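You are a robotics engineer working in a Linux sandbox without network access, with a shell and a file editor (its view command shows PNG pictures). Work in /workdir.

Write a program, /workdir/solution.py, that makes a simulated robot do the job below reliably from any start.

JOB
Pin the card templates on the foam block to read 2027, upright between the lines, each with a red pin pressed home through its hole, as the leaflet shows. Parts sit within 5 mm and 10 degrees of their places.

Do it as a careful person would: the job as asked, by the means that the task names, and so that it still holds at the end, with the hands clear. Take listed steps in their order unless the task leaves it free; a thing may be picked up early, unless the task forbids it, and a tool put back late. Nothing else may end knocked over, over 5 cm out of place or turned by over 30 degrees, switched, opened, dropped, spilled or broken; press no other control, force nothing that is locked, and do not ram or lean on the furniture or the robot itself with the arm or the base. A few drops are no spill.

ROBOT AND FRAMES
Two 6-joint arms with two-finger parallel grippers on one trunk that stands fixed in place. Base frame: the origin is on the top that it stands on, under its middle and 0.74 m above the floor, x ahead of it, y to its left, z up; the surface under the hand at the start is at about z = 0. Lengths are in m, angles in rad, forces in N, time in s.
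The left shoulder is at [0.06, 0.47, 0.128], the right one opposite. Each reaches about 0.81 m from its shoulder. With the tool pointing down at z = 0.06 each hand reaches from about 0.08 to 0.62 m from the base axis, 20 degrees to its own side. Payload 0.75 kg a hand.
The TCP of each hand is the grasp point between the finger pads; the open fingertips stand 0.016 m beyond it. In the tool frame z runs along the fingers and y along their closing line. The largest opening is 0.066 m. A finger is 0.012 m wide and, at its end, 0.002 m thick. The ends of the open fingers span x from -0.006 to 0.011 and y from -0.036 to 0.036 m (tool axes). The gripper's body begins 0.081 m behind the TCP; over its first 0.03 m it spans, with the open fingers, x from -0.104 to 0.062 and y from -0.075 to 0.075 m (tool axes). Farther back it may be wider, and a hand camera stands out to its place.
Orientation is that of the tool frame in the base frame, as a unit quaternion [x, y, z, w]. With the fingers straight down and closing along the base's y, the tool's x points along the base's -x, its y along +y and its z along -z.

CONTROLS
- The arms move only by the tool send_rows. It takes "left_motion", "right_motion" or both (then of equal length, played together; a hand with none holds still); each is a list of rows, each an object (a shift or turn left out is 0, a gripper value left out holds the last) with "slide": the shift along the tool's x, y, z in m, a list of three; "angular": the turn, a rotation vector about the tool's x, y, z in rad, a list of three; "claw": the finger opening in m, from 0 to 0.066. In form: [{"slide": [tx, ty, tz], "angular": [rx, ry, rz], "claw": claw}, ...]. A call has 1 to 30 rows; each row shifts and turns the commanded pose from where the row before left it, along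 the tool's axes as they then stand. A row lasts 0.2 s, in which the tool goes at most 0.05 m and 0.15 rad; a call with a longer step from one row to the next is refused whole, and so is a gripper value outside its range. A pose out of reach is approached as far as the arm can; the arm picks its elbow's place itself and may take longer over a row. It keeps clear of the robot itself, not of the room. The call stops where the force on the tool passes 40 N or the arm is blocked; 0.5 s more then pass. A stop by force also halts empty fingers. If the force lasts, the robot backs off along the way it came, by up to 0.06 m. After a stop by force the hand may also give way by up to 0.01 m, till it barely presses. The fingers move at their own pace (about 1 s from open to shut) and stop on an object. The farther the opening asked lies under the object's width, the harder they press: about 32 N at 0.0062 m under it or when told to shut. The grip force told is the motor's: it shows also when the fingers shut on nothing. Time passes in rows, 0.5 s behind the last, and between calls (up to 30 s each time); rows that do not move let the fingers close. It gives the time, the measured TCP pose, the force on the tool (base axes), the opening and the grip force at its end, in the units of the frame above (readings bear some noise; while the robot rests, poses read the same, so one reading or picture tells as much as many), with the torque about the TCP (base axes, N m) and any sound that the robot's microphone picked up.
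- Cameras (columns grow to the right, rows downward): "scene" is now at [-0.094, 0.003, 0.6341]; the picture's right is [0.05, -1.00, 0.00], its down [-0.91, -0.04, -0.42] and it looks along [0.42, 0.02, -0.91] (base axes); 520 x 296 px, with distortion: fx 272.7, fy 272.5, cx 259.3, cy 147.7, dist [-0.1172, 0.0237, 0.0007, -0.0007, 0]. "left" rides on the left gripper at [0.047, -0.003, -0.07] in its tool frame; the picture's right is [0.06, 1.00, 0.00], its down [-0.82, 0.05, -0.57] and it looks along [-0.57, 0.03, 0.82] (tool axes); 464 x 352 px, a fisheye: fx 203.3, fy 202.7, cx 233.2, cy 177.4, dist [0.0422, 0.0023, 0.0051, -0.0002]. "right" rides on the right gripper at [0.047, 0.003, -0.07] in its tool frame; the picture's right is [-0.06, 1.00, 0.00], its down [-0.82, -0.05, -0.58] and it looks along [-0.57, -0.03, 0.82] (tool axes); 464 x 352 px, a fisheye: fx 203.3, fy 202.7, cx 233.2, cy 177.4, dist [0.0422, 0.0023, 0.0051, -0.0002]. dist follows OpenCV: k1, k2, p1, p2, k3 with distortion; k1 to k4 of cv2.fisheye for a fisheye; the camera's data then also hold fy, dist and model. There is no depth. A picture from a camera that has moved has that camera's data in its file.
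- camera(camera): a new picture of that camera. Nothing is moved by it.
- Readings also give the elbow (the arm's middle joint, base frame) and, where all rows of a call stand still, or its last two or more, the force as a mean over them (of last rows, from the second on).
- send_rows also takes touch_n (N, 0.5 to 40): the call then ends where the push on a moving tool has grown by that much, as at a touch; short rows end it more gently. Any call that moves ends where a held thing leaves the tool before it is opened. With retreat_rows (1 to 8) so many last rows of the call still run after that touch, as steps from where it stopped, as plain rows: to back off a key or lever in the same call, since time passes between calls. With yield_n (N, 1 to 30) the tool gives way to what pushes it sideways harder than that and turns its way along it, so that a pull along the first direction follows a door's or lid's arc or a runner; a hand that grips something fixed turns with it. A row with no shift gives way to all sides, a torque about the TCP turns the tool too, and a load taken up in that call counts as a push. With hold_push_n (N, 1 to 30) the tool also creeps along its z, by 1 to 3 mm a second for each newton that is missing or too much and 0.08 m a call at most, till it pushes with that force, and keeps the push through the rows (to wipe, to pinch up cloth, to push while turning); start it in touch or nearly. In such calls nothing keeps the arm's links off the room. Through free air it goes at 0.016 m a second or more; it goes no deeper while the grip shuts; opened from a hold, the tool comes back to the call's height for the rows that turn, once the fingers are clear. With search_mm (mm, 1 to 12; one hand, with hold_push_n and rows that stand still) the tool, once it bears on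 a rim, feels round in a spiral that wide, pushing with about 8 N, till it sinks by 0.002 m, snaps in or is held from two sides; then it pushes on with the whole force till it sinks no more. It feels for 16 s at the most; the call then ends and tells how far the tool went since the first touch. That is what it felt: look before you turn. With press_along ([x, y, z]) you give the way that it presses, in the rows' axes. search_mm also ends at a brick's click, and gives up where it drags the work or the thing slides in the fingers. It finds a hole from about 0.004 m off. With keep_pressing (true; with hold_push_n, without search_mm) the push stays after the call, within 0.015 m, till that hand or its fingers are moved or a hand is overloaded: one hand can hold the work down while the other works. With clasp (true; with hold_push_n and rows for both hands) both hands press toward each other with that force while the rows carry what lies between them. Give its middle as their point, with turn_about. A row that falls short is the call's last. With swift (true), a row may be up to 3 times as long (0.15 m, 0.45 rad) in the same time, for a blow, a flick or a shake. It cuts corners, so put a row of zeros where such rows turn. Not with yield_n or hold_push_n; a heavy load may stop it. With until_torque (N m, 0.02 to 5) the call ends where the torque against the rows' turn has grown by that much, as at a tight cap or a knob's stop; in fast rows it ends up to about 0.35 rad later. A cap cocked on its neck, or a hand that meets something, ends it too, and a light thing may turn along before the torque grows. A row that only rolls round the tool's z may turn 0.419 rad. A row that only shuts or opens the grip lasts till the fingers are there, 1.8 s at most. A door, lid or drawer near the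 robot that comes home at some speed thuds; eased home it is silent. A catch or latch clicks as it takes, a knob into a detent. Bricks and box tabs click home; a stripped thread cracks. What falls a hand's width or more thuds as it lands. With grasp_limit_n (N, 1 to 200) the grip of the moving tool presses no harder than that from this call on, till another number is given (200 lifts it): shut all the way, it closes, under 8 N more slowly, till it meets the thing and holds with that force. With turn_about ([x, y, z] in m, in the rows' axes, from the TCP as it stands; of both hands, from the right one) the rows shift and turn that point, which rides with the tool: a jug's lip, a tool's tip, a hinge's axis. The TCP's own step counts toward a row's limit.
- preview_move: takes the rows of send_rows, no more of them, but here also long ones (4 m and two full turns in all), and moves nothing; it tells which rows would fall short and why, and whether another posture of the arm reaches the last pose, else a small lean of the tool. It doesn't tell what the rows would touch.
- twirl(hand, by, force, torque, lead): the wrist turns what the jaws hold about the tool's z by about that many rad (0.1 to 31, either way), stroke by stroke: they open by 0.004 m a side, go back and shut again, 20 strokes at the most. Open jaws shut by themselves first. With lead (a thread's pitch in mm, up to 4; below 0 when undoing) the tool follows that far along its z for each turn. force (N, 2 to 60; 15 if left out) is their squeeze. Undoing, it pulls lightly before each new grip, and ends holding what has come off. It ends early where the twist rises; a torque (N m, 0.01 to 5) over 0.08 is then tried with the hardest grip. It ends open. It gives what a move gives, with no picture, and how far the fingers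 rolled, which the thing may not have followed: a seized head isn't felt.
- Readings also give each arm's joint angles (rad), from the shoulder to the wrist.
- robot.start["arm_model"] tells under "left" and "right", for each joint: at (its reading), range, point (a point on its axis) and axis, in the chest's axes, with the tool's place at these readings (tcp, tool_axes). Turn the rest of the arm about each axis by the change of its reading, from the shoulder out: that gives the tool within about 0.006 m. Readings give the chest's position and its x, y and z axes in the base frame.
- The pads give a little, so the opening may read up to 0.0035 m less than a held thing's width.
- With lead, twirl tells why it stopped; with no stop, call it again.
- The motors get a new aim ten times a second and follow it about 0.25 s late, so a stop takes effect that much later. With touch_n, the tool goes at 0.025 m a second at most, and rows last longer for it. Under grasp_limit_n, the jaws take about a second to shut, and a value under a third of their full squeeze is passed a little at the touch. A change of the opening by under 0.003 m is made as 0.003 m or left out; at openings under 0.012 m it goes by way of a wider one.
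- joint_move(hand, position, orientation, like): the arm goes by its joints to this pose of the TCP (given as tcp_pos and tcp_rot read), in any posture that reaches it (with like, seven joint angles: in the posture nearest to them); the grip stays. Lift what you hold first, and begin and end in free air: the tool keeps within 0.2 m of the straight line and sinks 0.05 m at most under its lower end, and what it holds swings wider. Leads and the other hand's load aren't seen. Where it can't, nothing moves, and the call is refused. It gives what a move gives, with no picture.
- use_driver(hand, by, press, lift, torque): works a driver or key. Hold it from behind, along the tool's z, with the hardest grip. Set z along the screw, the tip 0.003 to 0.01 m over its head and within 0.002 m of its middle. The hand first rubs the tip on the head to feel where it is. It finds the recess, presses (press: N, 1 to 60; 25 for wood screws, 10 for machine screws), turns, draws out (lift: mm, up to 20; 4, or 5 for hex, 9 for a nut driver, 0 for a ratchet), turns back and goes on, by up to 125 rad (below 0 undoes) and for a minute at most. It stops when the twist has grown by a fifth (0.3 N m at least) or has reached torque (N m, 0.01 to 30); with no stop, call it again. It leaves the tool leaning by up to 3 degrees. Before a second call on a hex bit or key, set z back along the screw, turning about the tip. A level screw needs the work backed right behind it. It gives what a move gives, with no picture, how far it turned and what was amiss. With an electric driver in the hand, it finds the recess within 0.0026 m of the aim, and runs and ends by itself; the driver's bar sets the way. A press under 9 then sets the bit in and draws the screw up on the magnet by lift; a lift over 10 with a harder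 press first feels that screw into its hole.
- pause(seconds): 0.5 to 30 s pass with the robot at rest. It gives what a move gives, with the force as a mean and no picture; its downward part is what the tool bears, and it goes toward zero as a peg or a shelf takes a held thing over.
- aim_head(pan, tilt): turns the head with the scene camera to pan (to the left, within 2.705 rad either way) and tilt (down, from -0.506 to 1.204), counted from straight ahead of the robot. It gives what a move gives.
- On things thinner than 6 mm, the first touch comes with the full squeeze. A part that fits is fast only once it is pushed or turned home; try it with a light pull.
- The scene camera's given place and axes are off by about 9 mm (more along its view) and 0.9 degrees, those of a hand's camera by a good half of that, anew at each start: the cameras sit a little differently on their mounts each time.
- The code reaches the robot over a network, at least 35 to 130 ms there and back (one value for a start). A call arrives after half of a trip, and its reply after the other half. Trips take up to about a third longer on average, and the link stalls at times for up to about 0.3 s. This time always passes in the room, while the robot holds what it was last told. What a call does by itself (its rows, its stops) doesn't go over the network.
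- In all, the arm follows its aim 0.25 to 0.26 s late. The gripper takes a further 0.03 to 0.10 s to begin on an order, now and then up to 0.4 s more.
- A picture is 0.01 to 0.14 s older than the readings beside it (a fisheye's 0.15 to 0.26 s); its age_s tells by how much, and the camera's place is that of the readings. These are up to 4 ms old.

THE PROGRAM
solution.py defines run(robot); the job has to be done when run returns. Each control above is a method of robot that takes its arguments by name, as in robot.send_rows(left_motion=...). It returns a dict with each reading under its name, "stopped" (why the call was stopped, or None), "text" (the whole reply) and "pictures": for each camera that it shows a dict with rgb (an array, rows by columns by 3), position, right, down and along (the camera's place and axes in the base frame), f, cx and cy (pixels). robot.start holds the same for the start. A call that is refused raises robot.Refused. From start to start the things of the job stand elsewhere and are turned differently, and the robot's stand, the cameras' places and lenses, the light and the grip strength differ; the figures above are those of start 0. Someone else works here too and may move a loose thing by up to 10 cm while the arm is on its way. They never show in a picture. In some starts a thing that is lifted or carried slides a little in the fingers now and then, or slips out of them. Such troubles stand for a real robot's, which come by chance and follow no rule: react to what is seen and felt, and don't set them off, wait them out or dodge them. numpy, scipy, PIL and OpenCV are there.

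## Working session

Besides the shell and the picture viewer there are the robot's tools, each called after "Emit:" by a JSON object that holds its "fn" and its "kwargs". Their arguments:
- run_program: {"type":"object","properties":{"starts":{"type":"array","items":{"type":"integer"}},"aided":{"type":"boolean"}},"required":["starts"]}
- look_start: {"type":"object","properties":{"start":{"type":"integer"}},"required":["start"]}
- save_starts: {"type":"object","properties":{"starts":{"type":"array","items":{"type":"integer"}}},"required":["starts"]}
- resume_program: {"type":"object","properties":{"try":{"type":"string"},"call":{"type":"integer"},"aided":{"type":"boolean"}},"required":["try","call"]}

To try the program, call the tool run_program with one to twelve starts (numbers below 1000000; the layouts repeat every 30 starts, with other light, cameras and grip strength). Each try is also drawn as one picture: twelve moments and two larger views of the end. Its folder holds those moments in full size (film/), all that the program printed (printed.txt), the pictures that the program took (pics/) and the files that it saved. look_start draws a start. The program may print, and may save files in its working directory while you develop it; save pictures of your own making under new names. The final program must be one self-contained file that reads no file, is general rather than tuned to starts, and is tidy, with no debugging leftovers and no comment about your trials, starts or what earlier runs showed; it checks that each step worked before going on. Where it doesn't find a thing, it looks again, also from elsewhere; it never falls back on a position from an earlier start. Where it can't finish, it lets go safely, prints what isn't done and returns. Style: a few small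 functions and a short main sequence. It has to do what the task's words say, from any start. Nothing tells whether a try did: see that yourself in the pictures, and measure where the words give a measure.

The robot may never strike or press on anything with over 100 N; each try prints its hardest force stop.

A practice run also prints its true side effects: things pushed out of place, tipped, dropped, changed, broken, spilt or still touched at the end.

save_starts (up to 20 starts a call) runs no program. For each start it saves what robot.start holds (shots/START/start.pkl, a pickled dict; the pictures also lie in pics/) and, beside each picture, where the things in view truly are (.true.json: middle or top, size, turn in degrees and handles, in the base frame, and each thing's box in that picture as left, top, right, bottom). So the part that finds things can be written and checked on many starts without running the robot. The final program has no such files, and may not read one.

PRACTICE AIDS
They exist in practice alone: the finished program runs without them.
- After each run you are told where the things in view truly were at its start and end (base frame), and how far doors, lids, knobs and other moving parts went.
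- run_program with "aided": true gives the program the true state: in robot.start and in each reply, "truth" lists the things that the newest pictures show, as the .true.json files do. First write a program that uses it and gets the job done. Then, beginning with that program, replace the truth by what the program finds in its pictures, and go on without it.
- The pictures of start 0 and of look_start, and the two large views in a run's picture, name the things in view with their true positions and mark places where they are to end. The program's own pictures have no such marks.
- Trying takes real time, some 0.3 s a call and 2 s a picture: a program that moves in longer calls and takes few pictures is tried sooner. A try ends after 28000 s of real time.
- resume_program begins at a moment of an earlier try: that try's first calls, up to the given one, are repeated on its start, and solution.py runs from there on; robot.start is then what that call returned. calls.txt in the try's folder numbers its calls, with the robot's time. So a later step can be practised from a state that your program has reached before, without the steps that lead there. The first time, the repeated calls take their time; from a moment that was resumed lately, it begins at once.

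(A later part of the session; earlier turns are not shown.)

```bash
cd /workdir && cat src/p1* src/p4* src/p6*
```

```text
"""Pin the card digits 2027 on the ruled foam block.

The left hand lays each card over its hole, the right hand presses a pin
through it. Things are measured by fitting their outlines to the pictures; the
same fits tell how far each arm truly is from its readings.

Lengths are in mm. A pose is a 4x4 matrix; a twist is a turn (rad) and a shift.
"""
from contextlib import suppress
from itertools import islice, product

import cv2
import numpy as np
from scipy.linalg import block_diag
from scipy.ndimage import grey_closing, map_coordinates
from scipy.spatial.transform import Rotation

DEG = np.pi / 180
UP = np.array([0.0, 0.0, 1.0])


class Trouble(Exception):
    """A step that did not work."""


# ---------------------------------------------------------------- poses

def frame(position=(0, 0, 0), turn=(0, 0, 0)):
    pose = np.eye(4)
    pose[:3, :3] = cv2.Rodrigues(np.array(turn, float))[0]
    pose[:3, 3] = position
    return pose


def yawed(position, yaw):
    return frame(position, UP * yaw)


def placed(pose, points):
    return np.asarray(points, float) @ pose[:3, :3].T + pose[:3, 3]


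def inverse(pose):
    return np.linalg.inv(pose)


def shifted(pose, shift):
    return frame(shift) @ pose


def raised(pose, height):
    return shifted(pose, UP * height)


def twisted(pose, twist):
    """The pose turned about its own origin and shifted, both in base axes."""
    return frame(pose[:3, 3] + twist[3:], twist[:3]) @ frame(-pose[:3, 3]) @ pose


def twist_between(start, end):
    turn = Rotation.from_matrix(end[:3, :3] @ start[:3, :3].T).as_rotvec()
    return np.r_[turn, end[:3, 3] - start[:3, 3]]


def yaw_of(pose):
    return np.arctan2(pose[1, 0], pose[0, 0])


def tilt_of(pose):
    return np.arccos(np.clip(pose[2, 2], -1, 1))


def distance(one, other):
    """How far apart two points are, seen from above."""
    return np.hypot(*(one[:2] - other[:2]))


def unit(vectors):
    return vectors / (np.linalg.norm(vectors, axis=-1, keepdims=True) + 1e-12)


def spread(tilt, yaw, side, height):
    """The covariance of a pose that is unsure by so many degrees and mm."""
    return np.diag([tilt * DEG, tilt * DEG, yaw * DEG, side, side, height]) ** 2


def rotated(options, turns):
    return [*options[turns % len(options):], *options[:turns % len(options)]]


def lattice(half, step):
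    """The points of a grid round the origin, the nearest first."""
    axes = [np.arange(-h, h + 0.01, s) for h, s in zip(half, step)]
    points = np.stack(np.meshgrid(*axes), -1).reshape(-1, len(axes))
    return points[np.argsort(np.linalg.norm(points, axis=1), kind="stable")]


# ---------------------------------------------------------------- the arms

JOINTS = [0, 1, 3, 4, 5, 6]
DEAD_BAND = np.array([4.5, 10, 4.5, 0, 0, 0]) / 1000
STIFFNESS = np.array([100, 230, 190, 90, 90, 15]) * 1000.0
WAIST_LIMIT = 76.5 * DEG
JOINT_ERROR = np.array([1.2, 1.5, 1.5, 2.5, 2.5, 2.5]) * DEG
FINGERTIP = np.array([8.8, 0, 16.5])
TRAVEL_Z = 100.0


def tool_at(tip, heading, lean):
    """The tool with its fingertips at tip, its camera toward heading and leaning that way (degrees)."""
    turn = frame(turn=(0, lean * DEG, 0)) @ frame(turn=(np.pi, 0, 0))
    return yawed(tip, heading * DEG) @ turn @ frame(-FINGERTIP)


def tip_of(tool):
    return placed(tool, FINGERTIP)


def rows_between(start, end):
    """The fewest rows that lead from one pose to the other."""
    step = twist_between(np.eye(4), inverse(start) @ end)
    count = int(max(np.linalg.norm(step[:3]) / 0.145, np.linalg.norm(step[3:]) / 48)) + 1
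    turn, shift = step[:3] / count, step[3:] / count / 1000
    return [{"slide": placed(frame(turn=-i * turn), shift).tolist(), "angular": turn.tolist()}
            for i in range(count)]


class Arm:
    """One arm: its kinematics, its friction, the error in its readings, and what it holds."""

    def __init__(self, robot, side):
        self.robot, self.side, self.reply = robot, side, robot.start
        self.sign = 1 if side == "left" else -1
        model, chest = robot.start["arm_model"][side], np.array(robot.start["chest position"])
        self.zero, self.limits = np.array(model["at"])[JOINTS], np.array(model["range"])[JOINTS]
        self.pivots = 1000 * (np.array(model["point"])[JOINTS] + chest)
        self.axes = unit(np.array(model["axis"])[JOINTS])
        self.tool = frame(1000 * (model["tcp"] + chest),
                          Rotation.from_matrix(np.transpose(model["tool_axes"])).as_rotvec())
        self.joints = self.aim = self.read_joints()
        self.heading = np.zeros(6)
        self.mount = inverse(self.read_pose()) @ picture_pose(robot.start["pictures"][side])
        self.load, self.held, self.width = None, None, 0
        self.calibrated = self.snapped = False
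        self.forget()

    def forget(self):
        self.error, self.cov = np.zeros(9), np.diag(np.r_[JOINT_ERROR, 15, 15, 4] ** 2)
        self.looked_from = self.joints

    def read(self, name):
        return np.array(self.reply[f"{self.side}_{name}"])

    def read_pose(self):
        return frame(1000 * self.read("tcp_pos"), Rotation.from_quat(self.read("tcp_rot")).as_rotvec())

    def read_joints(self):
        """The joint angles, refined by the pose reading unless the arm is stretched too straight for that."""
        angles = self.read("joint angles")[JOINTS]
        with suppress(Trouble):
            return self.solve(self.read_pose(), angles)
        return angles

    @property
    def opening(self):
        return 1000 * float(self.read("opening"))

    def forward(self, joints, end=np.eye(4)):
        """The pose of something fixed to the tool, and its twist for each joint's turn."""
        chain, axes, pivots = np.eye(4), [], []
        for axis, pivot, angle in zip(self.axes, self.pivots, joints - self.zero):
            axes.append(chain[:3, :3] @ axis)
            pivots.append(placed(chain, pivot))
            chain = chain @ frame(pivot, axis * angle) @ frame(-pivot)
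        pose = chain @ self.tool @ end
        return pose, np.c_[axes, np.cross(axes, pose[:3, 3] - pivots)].T

    def solve(self, goal, joints):
        scale = np.r_[200, 200, 200, 1, 1, 1]
        for _ in range(40):
            pose, slope = self.forward(joints)
            miss, slope = twist_between(pose, goal) * scale, slope * scale[:, None]
            if np.abs(miss).max() < 0.005:
                return joints
            step = np.linalg.solve(slope.T @ slope + np.eye(6), slope.T @ miss)
            joints = joints + step / max(1, 2 * np.abs(step).max())
        raise Trouble(f"the {self.side} hand cannot reach there")

    def joints_for(self, goal):
        """The readings at which the tool truly has this pose, with the elbow up."""
        wrist = placed(goal, [0, 0, -200]) - self.pivots[1]
        waist = np.arctan2(-self.sign * wrist[1], wrist[0])
        roll = waist + self.sign * np.arctan2(-goal[0, 1], goal[1, 1])
        seed = np.array([waist, 0.3, 1.1, 0, 1.7, (roll + np.pi) % (2 * np.pi) - np.pi])
        return self.solve(shifted(goal, -self.error[6:]), seed) - self.error[:6]

    def room(self, goal):
        """How many mm the wrist is then from the limits of its reach; below 0 if beyond them."""
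        try:
            joints = self.joints_for(goal)
        except Trouble:
            return -100
        wrist = placed(self.forward(joints)[0], [0, 0, -200]) - self.pivots[1]
        stops = np.minimum(joints - self.limits[:, 0], self.limits[:, 1] - joints).min()
        return min(600 - np.linalg.norm(wrist), (WAIST_LIMIT - joints[0]) * np.hypot(*wrist[:2]), 200 * stops)

    def camera(self, error):
        pose, slope = self.forward(self.joints + error[:6], self.mount)
        return shifted(pose, error[6:]), np.c_[slope, np.eye(6)[:, 3:]]

    def pose_at(self, joints):
        return shifted(self.forward(joints + self.error[:6])[0], self.error[6:])

    @property
    def pose(self):
        return self.pose_at(self.joints)

    def look(self):
        moved = np.abs(self.joints - self.looked_from)
        drift = 0.002 + 0.02 * np.minimum(moved + 0.3 * moved.max(), 0.8)
        self.cov, self.looked_from = self.cov + np.diag(np.r_[drift, 0, 0, 0] ** 2), self.joints
        view = View(self.robot.camera(camera=self.side)["pictures"][self.side], self)
        view.hide_fingers(Fingers(self.opening).borders, self.mount)
        if isinstance(self.load, Card):
            view.hide_load(placed(self.held, self.load.points), self.mount)
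        return view

    def calibrate(self, views):
        """Learn where the camera truly sits on the hand, from the fingertips against the brightest ground."""
        view, shape = views[-1], Fingers(self.opening)
        view.rgb = np.max([other.rgb for other in views], 0)
        guess = view.slide(shape, self.pose, lattice((24, 24, 28), (1.2, 1.2, 2)) @ view.camera[:3, :3].T)
        seen = view.expect(shape, guess, spread(0.3, 0.3, 5, 5), (3, 2, 1.5, 1.5), held=True)
        self.mount, self.calibrated = inverse(seen) @ self.pose @ self.mount, True

    def send(self, aims, claw=None, **options):
        """Play the rows that lead through these joint aims."""
        poses = [self.forward(aim)[0] for aim in [self.aim, *aims]]
        rows = [row for start, end in zip(poses, poses[1:]) for row in rows_between(start, end)]
        if claw is not None:
            rows[0]["claw"] = claw / 1000
        for first in range(0, len(rows), 30):
            self.reply = self.robot.send_rows(**{f"{self.side}_motion": rows[first:first + 30]}, **options)
            self.snapped |= "snap" in self.reply["text"]
            if self.reply["stopped"]:
                break
        self.joints, self.aim = self.read_joints(), aims[-1]
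        if self.reply["stopped"] or "short by" in self.reply["text"]:
            self.aim, self.heading = self.joints, np.zeros(6)
            reason = self.reply["stopped"] or f"the {self.side} hand fell short of its aim"
            if self.load and "left the tool" in reason:
                self.release()
            raise Trouble(reason)

    def drive(self, way, speed, claw=None, still=2, bend=lambda joints: joints):
        """Turn the joints by this much, first taking up the friction of those that turn back."""
        span = twist_between(self.forward(self.joints)[0], self.forward(self.joints + way)[0])
        count = int(max(np.linalg.norm(span[3:]), 320 * np.linalg.norm(way)) / speed) + 1
        heading = np.where(np.abs(way) > 0.002, np.sign(way), self.heading)
        lead, self.heading = self.aim - self.joints + (heading - self.heading) * DEAD_BAND, heading
        aims = [bend(self.joints + way * (i + 1) / count) + lead for i in range(count)]
        self.send(aims + aims[-1:] * still, claw)

    def move(self, goal, speed=10):
        self.drive(self.joints_for(goal) - self.joints, speed)

    def slide(self, shift, speed, still=2):
        goal = shifted(self.forward(self.joints)[0], shift)
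        self.drive(self.solve(goal, self.joints) - self.joints, speed, still=still)

    def aloft(self, joints):
        """These joints, with the shoulder raised so far that the fingertips pass over everything."""
        lack = max(TRAVEL_Z - tip_of(self.pose_at(joints))[2], 0)
        return joints + np.eye(6)[1] * lack / self.forward(joints, frame(FINGERTIP))[1][5, 1]

    def travel(self, goal, claw=None):
        """Rise, and go above the goal without dipping on the way."""
        lack = TRAVEL_Z - tip_of(self.pose)[2]
        if lack > 8:
            self.slide(UP * min(lack, 40), 20, still=0)
        if lack > 48:
            self.drive(self.aloft(self.joints) - self.joints, 30, still=0)
        end = self.joints_for(raised(goal, np.clip(TRAVEL_Z - tip_of(goal)[2], 0, 40)))
        self.drive(self.aloft(end) - self.joints, 35, claw, bend=self.aloft)

    def slope(self):
        """A way up along which no big joint has to turn back on coming down, nor the fingers move sideways."""
        outward = unit((placed(self.pose, [0, 0, -200]) - self.pivots[1]) * [1, 1, 0])
        ways = [UP + 0.15 * (outward + side * np.cross(UP, outward)) for side in (1, -1)]
        return min(ways, key=lambda way: abs(way @ self.pose[:3, 1]))

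    def descend(self, point, target, heights):
        """Bring a point of the tool down toward the target by stages, correcting at each."""
        for height in heights:
            self.slide(target + height * self.slope() - placed(self.pose, point), 3, still=1)
            if (placed(self.pose, point) - target)[2] > height + 4.5 and self.read("ft_force")[2] > 12:
                raise Trouble(f"something is in the {self.side} hand's way")

    def press(self, force, line, sag):
        """Push straight down with this force, on the upright line through a pose of the readings."""
        depth = self.forward(self.joints)[0][2, 3] - line[2, 3]
        joints = self.solve(shifted(line, UP * depth), self.joints)
        aim = joints + sag - force * self.forward(joints)[1][5] / STIFFNESS
        self.send([self.aim + (aim - self.aim) * part for part in (0.25, 0.5, 0.75, 1, 1)])

    def grip(self, shape, pose, width):
        self.load, self.held, self.width, self.snapped = shape, inverse(self.pose) @ pose, width, False
        self.send([self.aim] * 2, 0, grasp_limit_n=shape.SQUEEZE)
        self.check_grip()

    def check_grip(self):
        if abs(self.opening - self.width) > 4:
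            self.release()
            raise Trouble(f"the {self.side} hand has no proper hold")

    def release(self):
        """Open the fingers a little and rise clear."""
        self.load = None
        self.send([self.aim] * 2, min(max(self.width + 6, 22), 66), grasp_limit_n=200)
        self.slide(UP * 28, 6)

    def lowest(self):
        """The height of the lowest point of the load and the fingertips."""
        tips = FINGERTIP + [[0, self.width / 2, 0], [0, -self.width / 2, 0]]
        return placed(self.pose, np.vstack([placed(self.held, self.load.points), tips]))[:, 2].min()



# ---------------------------------------------------------------- the bench

PINNED_Z = 72.0
SPARE_PLACES = [yawed((100, y, BOARD_Z - FOAM_Z), yaw * DEG)
                for yaw in (0, 45, -45, 90, -90, 120, -120, 180) for y in (0, 60, -60, 110)]
HOUSINGS = np.vstack([lattice((15, 24, 0), (10, 8, 1)) + (50, 0, -53),
                      lattice((80, 75, 0), (16, 15, 1)) + (-22, 0, -81)])


def hand_points(opening):
    """Points on the outside of the fingers, the camera and the gripper's body."""
    fingers = [np.linspace(border[1:7], border[2:8], 4).reshape(-1, 3) for border in Fingers(opening).borders]
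    return np.vstack([*fingers, HOUSINGS])


def at_least(tool, height):
    return raised(tool, max(height - tip_of(tool)[2], 0))


class Bench:
    """The robot at its work: where the block is, what is in the way, and how far the job is."""

    def __init__(self, robot):
        self.robot, self.foam, self.pierced = robot, None, False
        self.pinned = self.setbacks = self.misses = 0
        self.left, self.right = self.arms = Arm(robot, "left"), Arm(robot, "right")

    @property
    def card(self):
        return DIGITS[self.pinned]

    @property
    def slot(self):
        return self.foam @ frame(SLOTS[self.pinned])

    @property
    def hole(self):
        return placed(self.foam, HOLES[self.pinned])

    @property
    def spare_places(self):
        """Poses on the free part of the board, between the block and the leaflet."""
        return [self.foam @ place for place in SPARE_PLACES]

    def ground(self, points, pins=False):
        """The height of the kit under each point."""
        boxes = np.array(BOXES + [(x, y, 8, 8, PINNED_Z) for x, y, _ in HOLES[:self.pinned * pins]])
        away = placed(inverse(self.foam), points)[..., None, :2] - boxes[:, :2]
        return ((np.abs(away) < boxes[:, 2:4]).all(-1) * boxes[:, 4]).max(-1)

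    def resting(self, view, point, height):
        """The place on the ground above which a point of that height shows like this one."""
        for level in (FOAM_Z, RAIL_Z, REST_Z, BOARD_Z, 0):
            place = view.behind(point, level + height) - UP * height
            if self.ground(place) >= level:
                return place

    def clearance(self, tool, opening):
        """By how much the hand clears the kit; only the fingertips may bear on it."""
        points = hand_points(opening)
        needed = np.clip((FINGERTIP[2] - points[:, 2]) / 3 - 5, -5, 4)
        points = placed(tool, points)
        return (points[:, 2] - self.ground(points, pins=True) - needed).min()

    def suited(self, ways):
        """The ways, (arm, tool pose, ...), that are clear and in easy reach; failing that, those that barely are."""
        for room, slack in ((15, 0), (3, 4)):
            found = False
            for way in ways:
                arm, tools, opening = way[:3]
                if all(self.clearance(tool, opening) > -slack
                       and arm.room(tool) > room and arm.room(raised(tool, 40)) > room for tool in tools):
                    found = True
                    yield way
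            if found:
                return

    def choose(self, ways, purpose):
        for way in self.suited(ways):
            return way
        raise Trouble(f"no hand can get to {purpose}")

    def free_arms(self, point):
        """The empty hands, that on the point's side first."""
        return [arm for arm in self.arms[::1 if point[1] > -60 else -1] if arm.load is None]

    def send_in(self, arm, goal, claw=None):
        """Travel with one hand while the other keeps out of the way."""
        self.park(self.right if arm is self.left else self.left)
        arm.travel(goal, claw)

    def needle_is_in(self, arm):
        point = placed(arm.pose, arm.held[:3, 3])
        return arm.load is PIN and point[2] < self.ground(point) - 2 and point[2] > RAIL_Z

    def park(self, arm):
        """Take the hand aside; it keeps only a pin that is ready to go in."""
        if arm.load and self.needle_is_in(arm):
            arm.release()
        if arm.load not in (None, PIN):
            self.set_down(arm, rotated(self.spare_places, self.setbacks // 2))
        goal = tool_at((250, 340 * arm.sign, 170), 0, 0)
        if np.linalg.norm(tip_of(arm.pose) - tip_of(goal)) > 35:
            arm.travel(goal, None if arm.load else 66)

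    def set_down(self, arm, places):
        """Lay the load on the board, at the first of these poses that the hand gets to; a touch ends the way down."""
        ways = [(arm, [place @ inverse(arm.held)], arm.width) for place in places]
        _, (tool,), _ = self.choose(ways, "a free place")
        arm.travel(tool)
        with suppress(Trouble):
            arm.move(raised(tool, 30))
            arm.descend(FINGERTIP, tip_of(arm.pose) + UP * (BOARD_Z - 1 - arm.lowest()), (8, 0))
        arm.release()

    def scenes(self):
        """Pictures by the head camera with the hands aside, straight ahead first."""
        for pan, tilt in ((0, 1.05), (0.4, 1.15), (-0.4, 1.15)):
            for arm in self.arms:
                self.park(arm)
            self.robot.aim_head(pan=pan, tilt=tilt)
            picture = self.robot.camera(camera="scene")["pictures"]["scene"]
            yield View(picture, Head(picture))

    def views(self):
        """Pictures of the board for as long as more are asked for: by the head, then by the hands."""
        for view in self.scenes():
            view.fit(FOAM, self.foam, KNOWN, FINE, shifts((8, 8), 8))
            yield view
        for x, y in product((-10, 100), (200, 0, -200)):
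            view = self.look_at(placed(self.foam, (x, y, 40)))
            if view is not None:
                yield view

    def sight(self, arm):
        """A picture by the hand, with the arm's error corrected by the block in it."""
        view = arm.look()
        view.expect(FOAM, self.foam, KNOWN, (14, *COARSE[:4]), shifts((10, 10), 10))
        lengthwise = np.outer(np.arange(-10, 11, 2), np.r_[0, 0, 0, self.foam[:3, 1]])
        view.fit(Foam(HOLES[self.pinned + 1:]), self.foam, KNOWN, COARSE[3:], lengthwise)
        return view

    def look_at(self, point):
        """A close picture of a place, if a hand can get above it."""
        ways = [(arm, [at_least(tool_at(point + UP * 33, heading * arm.sign, lean), height)], 66)
                for height, arm, lean, heading in product((60, 85), self.free_arms(point), (20, 32), (20, 0, 50, 80))]
        for arm, (tool,), _ in self.suited(ways):
            self.send_in(arm, raised(tool, 12), 66)
            arm.move(raised(tool, 12), 15)
            return self.sight(arm) if self.ground(point) == FOAM_Z else arm.look()

    def calibrate(self, arm, posts):
        """Show the hand's camera its fingertips against the white block, from each of these poses."""
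        views = [View(self.robot.start["pictures"][arm.side], arm)]
        for post in posts:
            self.send_in(arm, post)
            views.append(arm.look())
        arm.calibrate(views)

    def orient(self):
        """Find the block, and let each arm learn from it how far its readings are off."""
        self.foam = find_foam(self.scenes())
        for arm in (self.right, self.left):
            arm.forget()
            post = self.foam @ tool_at((50 - 15 * (self.setbacks % 3), 110 * arm.sign, 70), 20 * arm.sign, 10)
            if arm.calibrated:
                self.send_in(arm, post)
            else:
                self.calibrate(arm, [self.foam @ tool_at((55, 80 * arm.sign, 50), 35 * arm.sign, 15), post])
            arm.look().expect(FOAM, self.foam, KNOWN, (14, *COARSE), shifts((45, 45), 15), least=0.75)
```

```bash
cd /workdir && cat src/p2* src/p5* src/p8*
```

```text
# ---------------------------------------------------------------- the kit

BOARD_Z, REST_Z, RAIL_Z, FOAM_Z = 11.0, 18.0, 28.0, 53.0
BOXES = [(62, 0, 135, 300, BOARD_Z), (0, 0, 52, 147, RAIL_Z), (0, 0, 42, 132, FOAM_Z),
         (22, -228, 13, 54, RAIL_Z), (320, 0, 100, 240, 100),
         *[(x, y, 23, 10, REST_Z) for x in (10, 114) for y in (182, 258)]]
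HOLES = np.array([[-6, 94.5, 0], [22, 31.5, 0], [-6, -31.5, 0], [0, -99.5, 0]])
SLOTS = np.array([[0, 94.5, 0], [0, 31.5, 0], [0, -31.5, 0], [0, -94.5, 0]])


def line_points(start, end, count):
    """Points along a straight edge, each with the edge's direction."""
    start, end = np.array(start, float), np.array(end, float)
    points = start + np.linspace(0.08, 0.92, count)[:, None] * (end - start)
    return np.c_[points, np.tile(unit(end - start), (count, 1))]


def ring_points(centre, radius, count):
    angle = np.arange(count) * 2 * np.pi / count
    out = np.c_[np.cos(angle), np.sin(angle), 0 * angle]
    return np.c_[centre + radius * out, np.cross(UP, out)]


def outward(edges, eye):
    """Points and normals of edges that run anticlockwise round a thing, as seen from the eye."""
    return edges[:, :3], unit(np.cross(edges[:, :3] - eye, edges[:, 3:]))


class Shape:
    """A thing with an outline; colour() gives an image in which it is brighter than its ground."""
    GRAIN, RADIUS, HIDDEN_BY = 1.0, 40, ["fingers"]

    def dark_lines(self, eye, reach):
        return np.zeros((0, 3)), np.zeros((0, 3))

    @staticmethod
    def merit(contrast, inside):
        """How much an edge looks like one of this thing."""
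        return contrast


class Foam(Shape):
    """The block with the rings round some holes, from the middle of its top: x up the digits, y to the left."""
    HALF, TOP, RADIUS, GRAIN = np.array([42.0, 132.0]), 0.0, 160, 3.0
    HIDDEN_BY, name = ["fingers", "load"], "block"

    def __init__(self, holes=()):
        x, y = self.HALF
        corners = [(x, -y, 0), (x, y, 0), (-x, y, 0), (-x, -y, 0), (x, -y, 0)]
        rim = [line_points(a, b, count) for a, b, count in zip(corners, corners[1:], (60, 30, 60, 30))]
        self.edges = np.vstack(rim + [ring_points(hole, 4.6, 24) * [1, 1, 1, -1, -1, -1] for hole in holes])
        self.lines = np.vstack([line_points((x, -145, 0), (x, 145, 0), 70) for x in (-30, 30)])

    def beyond(self, points):
        return (np.abs(points) - self.HALF).max(1)

    @staticmethod
    def colour(rgb):
        return rgb.min(axis=2)

    @staticmethod
    def merit(contrast, inside):
        return np.minimum(contrast, 40) * inside ** 4

    def outline(self, eye):
        return outward(self.edges, eye)

    def dark_lines(self, eye, reach):
        return outward(self.lines, eye) if reach <= NARROW else super().dark_lines(eye, reach)


class Card(Shape):
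    """A digit, from the middle of its underside: a round-ended stroke along a path.

    A grip is a point, the heading along which the fingers stand, and the width between them.
    """
    TOP, STROKE, SQUEEZE, GRIP_HEIGHT = 2.0, 7.0, 10, -2.3

    def __init__(self, name, path, hole, grips):
        self.name, self.path, self.hole, self.grips = name, np.array(path, float), np.array(hole), grips
        grid = np.stack(np.meshgrid(np.arange(-32, 32), np.arange(-26, 26)), -1).reshape(-1, 2) + 0.01
        away = self.from_path(grid)
        near = np.abs(np.linalg.norm(away, axis=1) - self.STROKE) < 0.4
        normals = unit(away[near])
        points = grid[near] - away[near] + self.STROKE * normals
        free = self.beyond(points + 2 * normals) > 1.7
        self.points, self.normals = (np.c_[a[free], np.zeros(free.sum())] for a in (points, normals))

    def from_path(self, points):
        """The vector to each point from the nearest point of the stroke's middle line."""
        start, step = self.path[:-1], np.diff(self.path, axis=0)
        away = points[:, None] - start
        away -= np.clip((away * step).sum(2) / (step * step).sum(1), 0, 1)[..., None] * step
        return away[np.arange(len(points)), np.linalg.norm(away, axis=2).argmin(1)]

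    def beyond(self, points):
        return np.linalg.norm(self.from_path(points), axis=1) - self.STROKE

    @staticmethod
    def colour(rgb):
        return rgb[..., 0] - rgb[..., 2]

    def outline(self, eye):
        wall_shows = ((eye - self.points) * self.normals).sum(1) > 0
        points = self.points + np.where(wall_shows, 0.65, 1.0)[:, None] * self.TOP * UP
        return outward(np.c_[points, np.cross(UP, self.normals)], eye)


class Pin(Shape):
    """A push pin's head up to some height, from the pin's point, z toward the head."""
    PROFILE = np.array([[15.0, 6.2], [18.0, 6.2], [19.0, 4.9], [29.3, 4.9], [29.4, 6.5], [31.6, 6.5]])
    MIDDLE, SQUEEZE, HIDDEN_BY, name, points = 23.3, 200, [], "pin", np.zeros((1, 3))

    def __init__(self, height=np.inf):
        self.height = height

    def covers(self, eye, points):
        """Whether the sight lines through these points meet the head."""
        rays = points[:, None] + unit(points - eye)[:, None] * np.arange(-24, 24.1, 0.3)[:, None]
        radius = np.interp(rays[..., 2], *self.PROFILE.T, left=-1, right=-1)
        return (np.hypot(rays[..., 0], rays[..., 1]) < radius).any(1)

    @staticmethod
    def flanks(eye, radius, low, high):
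        swing = np.arccos(min(radius / (np.hypot(*eye[:2]) + 1e-9), 1))
        feet = [placed(yawed(0, np.arctan2(eye[1], eye[0]) + turn), [radius, 0, 0]) for turn in (swing, -swing)]
        return np.vstack([line_points(foot + UP * a, foot + UP * b, int(high - low))
                          for foot, (a, b) in zip(feet, [(low, high), (high, low)])])

    @staticmethod
    def colour(rgb):
        return rgb[..., 0] - 1.5 * rgb[..., 1]

    def outline(self, eye):
        edges = [ring_points(UP * height, radius, 40) for height, radius in self.PROFILE[[0, 1, 4, 5]]]
        edges += [self.flanks(eye, radius, low, high)
                  for (low, radius), (high, _) in self.PROFILE.reshape(3, 2, 2)]
        points, normals = outward(np.vstack(edges), eye)
        ahead, behind = (self.covers(eye, points + step * normals) for step in (0.35, -0.35))
        normals[ahead] *= -1
        keep = (ahead != behind) & ~self.covers(eye, points + 1.2 * normals) & (points[:, 2] <= self.height)
        return points[keep], normals[keep]


class Needle(Pin):
    """The part of a pin's needle that shows past the head."""

    @staticmethod
    def colour(rgb):
        return -rgb[..., 0]

    def outline(self, eye):
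        edges = np.vstack([self.flanks(eye, 0.95, low, low + 10.5) for low in (3, 3.5)])
        return outward(edges[~self.covers(eye, edges[:, :3] + UP)], eye)


class LyingPin(Pin):
    """A pin on its side, from the ground under the middle of its head, x toward its point."""
    AXIS = frame((Pin.MIDDLE, 0, 6.35), (0, -90 * DEG, 0))
    GRIP_HEIGHT, grips, points = 1.0, [((0, 0), 0, 12)], np.array([[8.0, 0, 0], [-8, 0, 0]])

    def outline(self, eye):
        points, normals = super().outline(placed(inverse(self.AXIS), eye))
        return placed(self.AXIS, points), normals @ self.AXIS[:3, :3].T


class Fingers(Shape):
    """The fingers in the tool frame, as the hand's camera sees them."""
    BORDER = np.array([[32, 90, -75], [25, 35, -44], [18, 20, -27], [12.2, 7.7, 0.4], [8.84, 0.53, 16.8],
                       [-0.87, 0, 15.6], [-7.6, 1.74, -4.25], [-22, 3, -48], [-30, 4, -100], [-30, 90, -120]])
    HIDDEN_BY, name = [], "pair of fingertips"

    def __init__(self, opening):
        self.borders = [(self.BORDER + [0, opening / 2, 0]) * [1, side, 1] for side in (1, -1)]
        self.edges = np.vstack([line_points(a, b, count) for c in (self.borders[0][3:7], self.borders[1][6:2:-1])
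                                for a, b, count in zip(c, c[1:], (14, 8, 14))])

    @staticmethod
    def colour(rgb):
        return -np.minimum(rgb.max(axis=2), 150)

    def outline(self, eye):
        return outward(self.edges, eye)


ROUND = np.linspace(0, 2 * np.pi, 41)
TWO = Card("2", [(13, 15), (19.4, 10.7), (21.8, 7.1), (22.6, -0.4), (20.8, -9.4), (17.5, -13.6),
                 (12.5, -15), (7.1, -13.4), (-22, 16), (-22, -16)], (-6, 0, 0),
           [((12.7, 0), 0, 44), ((0, 0), 90, 58.6), ((-1, -5.2), -45, 14), ((22.4, 1.5), 90, 14), ((-22, -14), 90, 14)])
NOUGHT = Card("0", np.c_[22 * np.cos(ROUND), 15.4 * np.sin(ROUND)], (22, 0, 0),
              [((0, 0), 0, 44.8), ((0, 0), 90, 58), ((12.6, 12.6), -26, 14), ((12.6, -12.6), 26, 14),
               ((-22, 0), 90, 14), ((-12.6, 12.6), 26, 14), ((-12.6, -12.6), -26, 14)])
SEVEN = Card("7", [(22, 16), (22, -16), (-22, 6)], (0, -5, 0),
             [((22, 11), 90, 14), ((-4, -3), -26.6, 14), ((22, 0), 0, 46), ((-15, 2.5), -26.6, 14)])
DIGITS = [TWO, NOUGHT, TWO, SEVEN]
FOAM, PIN, FLANGE, NEEDLE, LYING_PIN = Foam(), Pin(), Pin(18), Needle(), LyingPin()


# ---------------------------------------------------------------- finding things

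def likely_poses(view, shape, centre, half, yaws, least=0.55):
    """Where a flat shape may lie, level with centre and near it: (likeness, pose), best first."""
    step, radius = shape.GRAIN, shape.RADIUS // shape.GRAIN * shape.GRAIN
    image, places = view.from_above(view.image(shape), centre + UP * shape.TOP, np.add(half, radius), step)
    cells = int(radius / step)
    grid = np.stack(np.mgrid[-cells:cells + 1, -cells:cells + 1], -1) * step
    beyond = shape.beyond(grid.reshape(-1, 2)).reshape(grid.shape[:2]).astype("float32") / step
    scores = []
    for yaw in yaws:
        turn = cv2.getRotationMatrix2D((cells, cells), yaw / DEG, 1)
        turned = cv2.warpAffine(beyond, turn, beyond.shape, borderValue=99)
        scores.append(cv2.matchTemplate(image, np.clip(0.5 - turned / 2, 0, 1), cv2.TM_CCOEFF_NORMED,
                                        mask=(turned < 6).astype("float32")))
    scores = np.nan_to_num(scores, posinf=0)
    best = scores.max(0)
    peaks = np.argwhere((best == cv2.dilate(best, np.ones((25, 25)))) & (best > least))
    found = [(best[i, j], yawed(places[i + cells, j + cells] - UP * shape.TOP, yaws[scores[:, i, j].argmax()]))
             for i, j in peaks]
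    return sorted(found, key=lambda item: -item[0])


def red_spots(view, centre, half):
    """The places, level with centre, of red patches of about a pin's size."""
    image, places = view.from_above(view.rgb[..., 0] - 1.7 * view.rgb[..., 1], centre, half)
    count, labels, stats, _ = cv2.connectedComponentsWithStats((image > 20).astype("uint8"))
    return [places[labels == i].mean(0) for i in range(1, count) if 40 < stats[i, cv2.CC_STAT_AREA] < 900]


def find_foam(views):
    for view in views:
        for _, guess in likely_poses(view, FOAM, np.array([200, 0, FOAM_Z]), (150, 220), np.arange(-45, 46, 5) * DEG):
            pose = view.fit(FOAM, guess, spread(0.01, 3, 10, 0.01), FINE, shifts((5, 5), 5), least=0.6)
            if pose is not None:
                return pose
    raise Trouble("the block is not in sight")


# ---------------------------------------------------------------- the pins

HEADINGS = (-35, -20, -50, -65, -78, -5)
STANDING_GRIPS = [tool_at((1, 0, 15.3), 0, lean) for lean in (30, 35, 40)]
LYING_GRIPS = [tool_at((0, 0, 16), 0, lean) for lean in (55, 60, 65)]
PIN_WIDTH, STANDING_DEPTH, HOME_DEPTH = 11.5, 14.5, 13.0


def point_first(view, pose):
    """A lying pin's head looks much the same either way round; the needle tells which is right."""
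    def streak(pose):
        image = view.rgb.mean(2)
        points = lattice((4, 0, 0), (1, 1, 1)) + (16, 0, LYING_PIN.AXIS[2, 3])
        cut = np.array([sample(image, view.pixels(placed(pose, points + (0, y, 0)))).mean()
                        for y in np.arange(-4, 4.1, 0.5)])
        left, middle, right = cut[:-8], cut[4:-4], cut[8:]
        return np.nan_to_num(np.abs(2 * middle - left - right) - np.abs(left - right)).max()
    return max(pose, pose @ yawed(0, np.pi), key=streak)


def examine_pin(bench, place):
    """The shape and pose of a pin from a close look at a place, or None if there is none."""
    view = bench.look_at(place + UP * 8)
    spots = red_spots(view, place + UP * 8, (35, 35)) if view else []
    if not spots:
        return None
    place = min(spots, key=lambda spot: distance(spot, place)) - UP * 8
    in_holder = abs(place[2] - RAIL_Z) < 1
    if in_holder or distance(place, bench.hole) < 12:
        doubt = spread(0.01, 0.01, 4, 0.5 if in_holder else 6)
        pose = view.fit(PIN, frame(place - UP * STANDING_DEPTH), doubt, COARSE, shifts((4, 4), 4), least=0.6)
        if pose is not None:
            return PIN, pose
    turns = np.outer(np.arange(-90, 90, 15) * DEG, [0, 0, 1, 0, 0, 0])
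    pose = view.fit(LYING_PIN, frame(place), spread(0.01, 90, 4, 1), COARSE[1:], turns, least=0.55)
    return None if pose is None else (LYING_PIN, point_first(view, pose))


def find_pin(bench):
    """The shape and pose of a loose pin: one on the block first, then those in the holder."""
    taken = placed(bench.foam, HOLES[:bench.pinned])
    for view in bench.views():
        spots = red_spots(view, placed(bench.foam, (30, 0, -16)), (170, 400))
        places = [bench.resting(view, spot, 8) for spot in spots]
        places = [place for place in places if all(distance(place, other) > 10 for other in taken)]
        for place in sorted(places, key=lambda place: (-place[2], place[1]))[:5]:
            found = examine_pin(bench, place)
            if found:
                return found
    raise Trouble("no loose pin is in sight")


def pin_ways(bench, poses, grips):
    """The ways for the right hand to take a pin at one of these poses and press it home."""
    return [(bench.right, [pose @ grip, yawed(bench.hole - UP * HOME_DEPTH, heading * DEG) @ grip],
             opening_for(PIN_WIDTH), pose, grip) for grip, heading, pose in product(grips, HEADINGS, poses)]


def take_standing_pin(bench, pose):
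    poses = [yawed(pose[:3, 3], heading * DEG) for heading in rotated((-25, -50, 0, -75), bench.misses)]
    arm, *_, pose, grip = bench.choose(pin_ways(bench, poses, STANDING_GRIPS), "the pin")
    pick(bench, arm, PIN, pose, grip, PIN_WIDTH)


def take_lying_pin(bench, pose):
    """Grip a lying pin from behind; if it lies badly for that, only lay it down better.

    On the white block its needle does not show, so from there it always goes to the board first.
    """
    axis, direct = LYING_PIN.AXIS, pose[2, 3] < FOAM_Z - 5 and not bench.misses
    for arm, *_, grip in bench.suited(pin_ways(bench, [pose @ axis], LYING_GRIPS) if direct else []):
        pick(bench, arm, LYING_PIN, pose, axis @ grip, PIN_WIDTH)
        arm.load, arm.held = PIN, arm.held @ axis
        return
    ways = pin_ways(bench, [place @ axis for place in bench.spare_places], LYING_GRIPS)
    goals = [way[3] @ inverse(axis) for way in islice(bench.suited(ways), 8)] + bench.spare_places
    arm, goal = lift(bench, LYING_PIN, pose, goals)
    bench.set_down(arm, [goal, *goals])


def take_pin(bench):
    """See to it that the right hand holds a pin."""
    for _ in range(4):
        if bench.right.load is None:
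            shape, pose = find_pin(bench)
            (take_standing_pin if shape is PIN else take_lying_pin)(bench, pose)
    if bench.right.load is None:
        raise Trouble("no pin lies so that it can be pressed in")
    bench.misses = 0


def side_view(bench, laid):
    """A picture by the left hand; along the block, the card tells its place better than the block does."""
    view = bench.sight(bench.left)
    bench.left.cov[6:8, 6:8] += 16 * np.eye(2)
    view.fit(bench.card, laid, KNOWN, COARSE[1:], shifts((6, 6), 6))
    return view


def measure_pin(arm, own, side):
    """Learn from two pictures how the pin sits in the fingers; tell whether its needle shows."""
    arm.check_grip()
    pose, doubt, shows = arm.pose @ arm.held, spread(1.5, 0.01, 1.5, 1.5), False
    for view, shape, reaches, widen in ((own, PIN, COARSE[1:], 5), (own, NEEDLE, FINE[1:], 1),
                                        (side, FLANGE, FINE[1:], 1), (side, NEEDLE, (2, 1.5, 1.5), 1)):
        seen = view.fit(shape, pose, doubt, reaches, least=0.5 if shape is NEEDLE else 0.35, held=True)
        shows |= shape is NEEDLE and view.match > 0.3
        if seen is not None:
            pose, doubt = seen, widen * view.doubt + spread(0.1, 0.01, 0.1, 0.1)
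    arm.held = inverse(arm.pose) @ pose
    return shows


def steer_pin(bench, laid):
    """Bring the needle's point into the card's hole while the left hand watches from the side."""
    arm, hole = bench.right, bench.hole
    bench.sight(arm)
    pin = arm.pose @ arm.held
    upright = frame(hole + arm.slope() * 22, np.cross(pin[:3, 2], UP)) @ frame(-pin[:3, 3])
    arm.move(upright @ arm.pose, 8)
    bench.sight(arm)
    needle_shows = False
    for heights in ((13, 8), (4,), (1.5,)):
        mouth = (hole + placed(laid, bench.card.hole)) / 2 + UP * Card.TOP
        arm.descend(arm.held[:3, 3], mouth, heights)
        view = bench.sight(arm)
        laid = view.expect(bench.card, laid, spread(0.01, 1, 1, 0.01), FINE)
        if not lies_well(bench, laid, 3):
            raise Trouble(f"the {bench.card.name} has left its place")
        needle_shows |= measure_pin(arm, view, side_view(bench, laid))
    if not needle_shows:
        arm.load, arm.held = LYING_PIN, arm.held @ inverse(LYING_PIN.AXIS)
        raise Trouble("the needle does not point at the hole")
    arm.descend(arm.held[:3, 3], (hole + placed(laid, bench.card.hole)) / 2, (-0.5,))


def press_pin(bench):
    """Press the pin in, step by step harder; tell whether its needle has entered."""
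    arm = bench.right
    miss = bench.hole - placed(arm.pose, arm.held[:3, 3])
    line, sag = shifted(arm.forward(arm.joints)[0], miss), arm.aim - arm.joints
    for force in (3, 6, 8, 10, 11, 12, 13, 14, 15, 16, 18):
        arm.press(force, line, sag)
        depth = (bench.hole - placed(arm.pose, arm.held[:3, 3]))[2]
        stuck = depth < 2 and (force > 11 or force > 7 and arm.read("ft_force")[2] > 9)
        if stuck or depth > HOME_DEPTH + 1:
            break
    arm.press(0, line, sag)
    return not stuck


def watch(bench):
    """Post the left hand where it sees the hole from the side of the right hand."""
    side = yaw_of(bench.right.pose @ bench.right.held) / DEG + 105
    bench.left.travel(tool_at(placed(yawed(bench.hole, side * DEG), (150, 0, 45)), side, 30), 66)
    bench.sight(bench.left)


def insert_pin(bench, laid):
    """Carry the pin to the hole and press it in, aiming anew if it stands on the rim."""
    arm, bench.pierced = bench.right, False
    arm.slide(UP * 25, 3)
    homes = [yawed(bench.hole - UP * HOME_DEPTH, heading * DEG) for heading in HEADINGS]
    _, (tool,), _ = bench.choose([(arm, [home @ inverse(arm.held)], 22) for home in homes], "the hole")
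    bench.send_in(arm, shifted(tool, arm.slope() * 43))
    watch(bench)
    for _ in range(3):
        steer_pin(bench, laid)
        bench.pierced = press_pin(bench)
        if bench.pierced:
            return
        arm.slide(UP * 12, 3)
    raise Trouble("the needle does not find the hole")


def pin_card(bench, laid):
    """Press a pin home through the card, and see that it is home."""
    take_pin(bench)
    arm, again = bench.right, bench.needle_is_in(bench.right)
    if again:
        watch(bench)
        press_pin(bench)
    else:
        insert_pin(bench, laid)
    arm.release()
    guess = frame(placed(laid, bench.card.hole) - UP * 12)
    pin = side_view(bench, laid).expect(PIN, guess, spread(1, 0.01, 1, 3), COARSE[1:])
    if FOAM_Z - pin[2, 3] < HOME_DEPTH - 1.2 or not (arm.snapped or again):
        raise Trouble("the pin is not home yet")
    bench.pinned, bench.pierced, bench.setbacks = bench.pinned + 1, False, 0


# ---------------------------------------------------------------- the job

PATIENCE = 8


def clear_away(bench):
    """Put down whatever is still held, and take both hands aside."""
    for arm, _ in product(bench.arms, range(3)):
        try:
            if arm.load:
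                bench.set_down(arm, bench.spare_places)
            bench.park(arm)
        except (Trouble, bench.robot.Refused) as trouble:
            print(f"Trouble in taking the {arm.side} hand aside: {trouble}.")


def work(bench):
    """Do the job, or what is left of it."""
    bench.orient()
    while bench.pinned < len(DIGITS):
        pin_card(bench, lay_card(bench))
    for card, place in zip(DIGITS, SLOTS):
        straighten(bench, card, bench.foam @ frame(place))


def run(robot):
    bench, done = Bench(robot), False
    while not done and bench.setbacks < PATIENCE:
        try:
            work(bench)
            done = True
        except (Trouble, robot.Refused) as trouble:
            print(f"Setback with {bench.pinned} digits pinned: {trouble}.")
            bench.setbacks += 1
    clear_away(bench)
    left = ", ".join(card.name for card in DIGITS[bench.pinned:])
    print("All four digits are pinned upright." if done else
          f"Not done: the digits {left} are not pinned." if left else "Not done: a pinned digit may be askew.")
```

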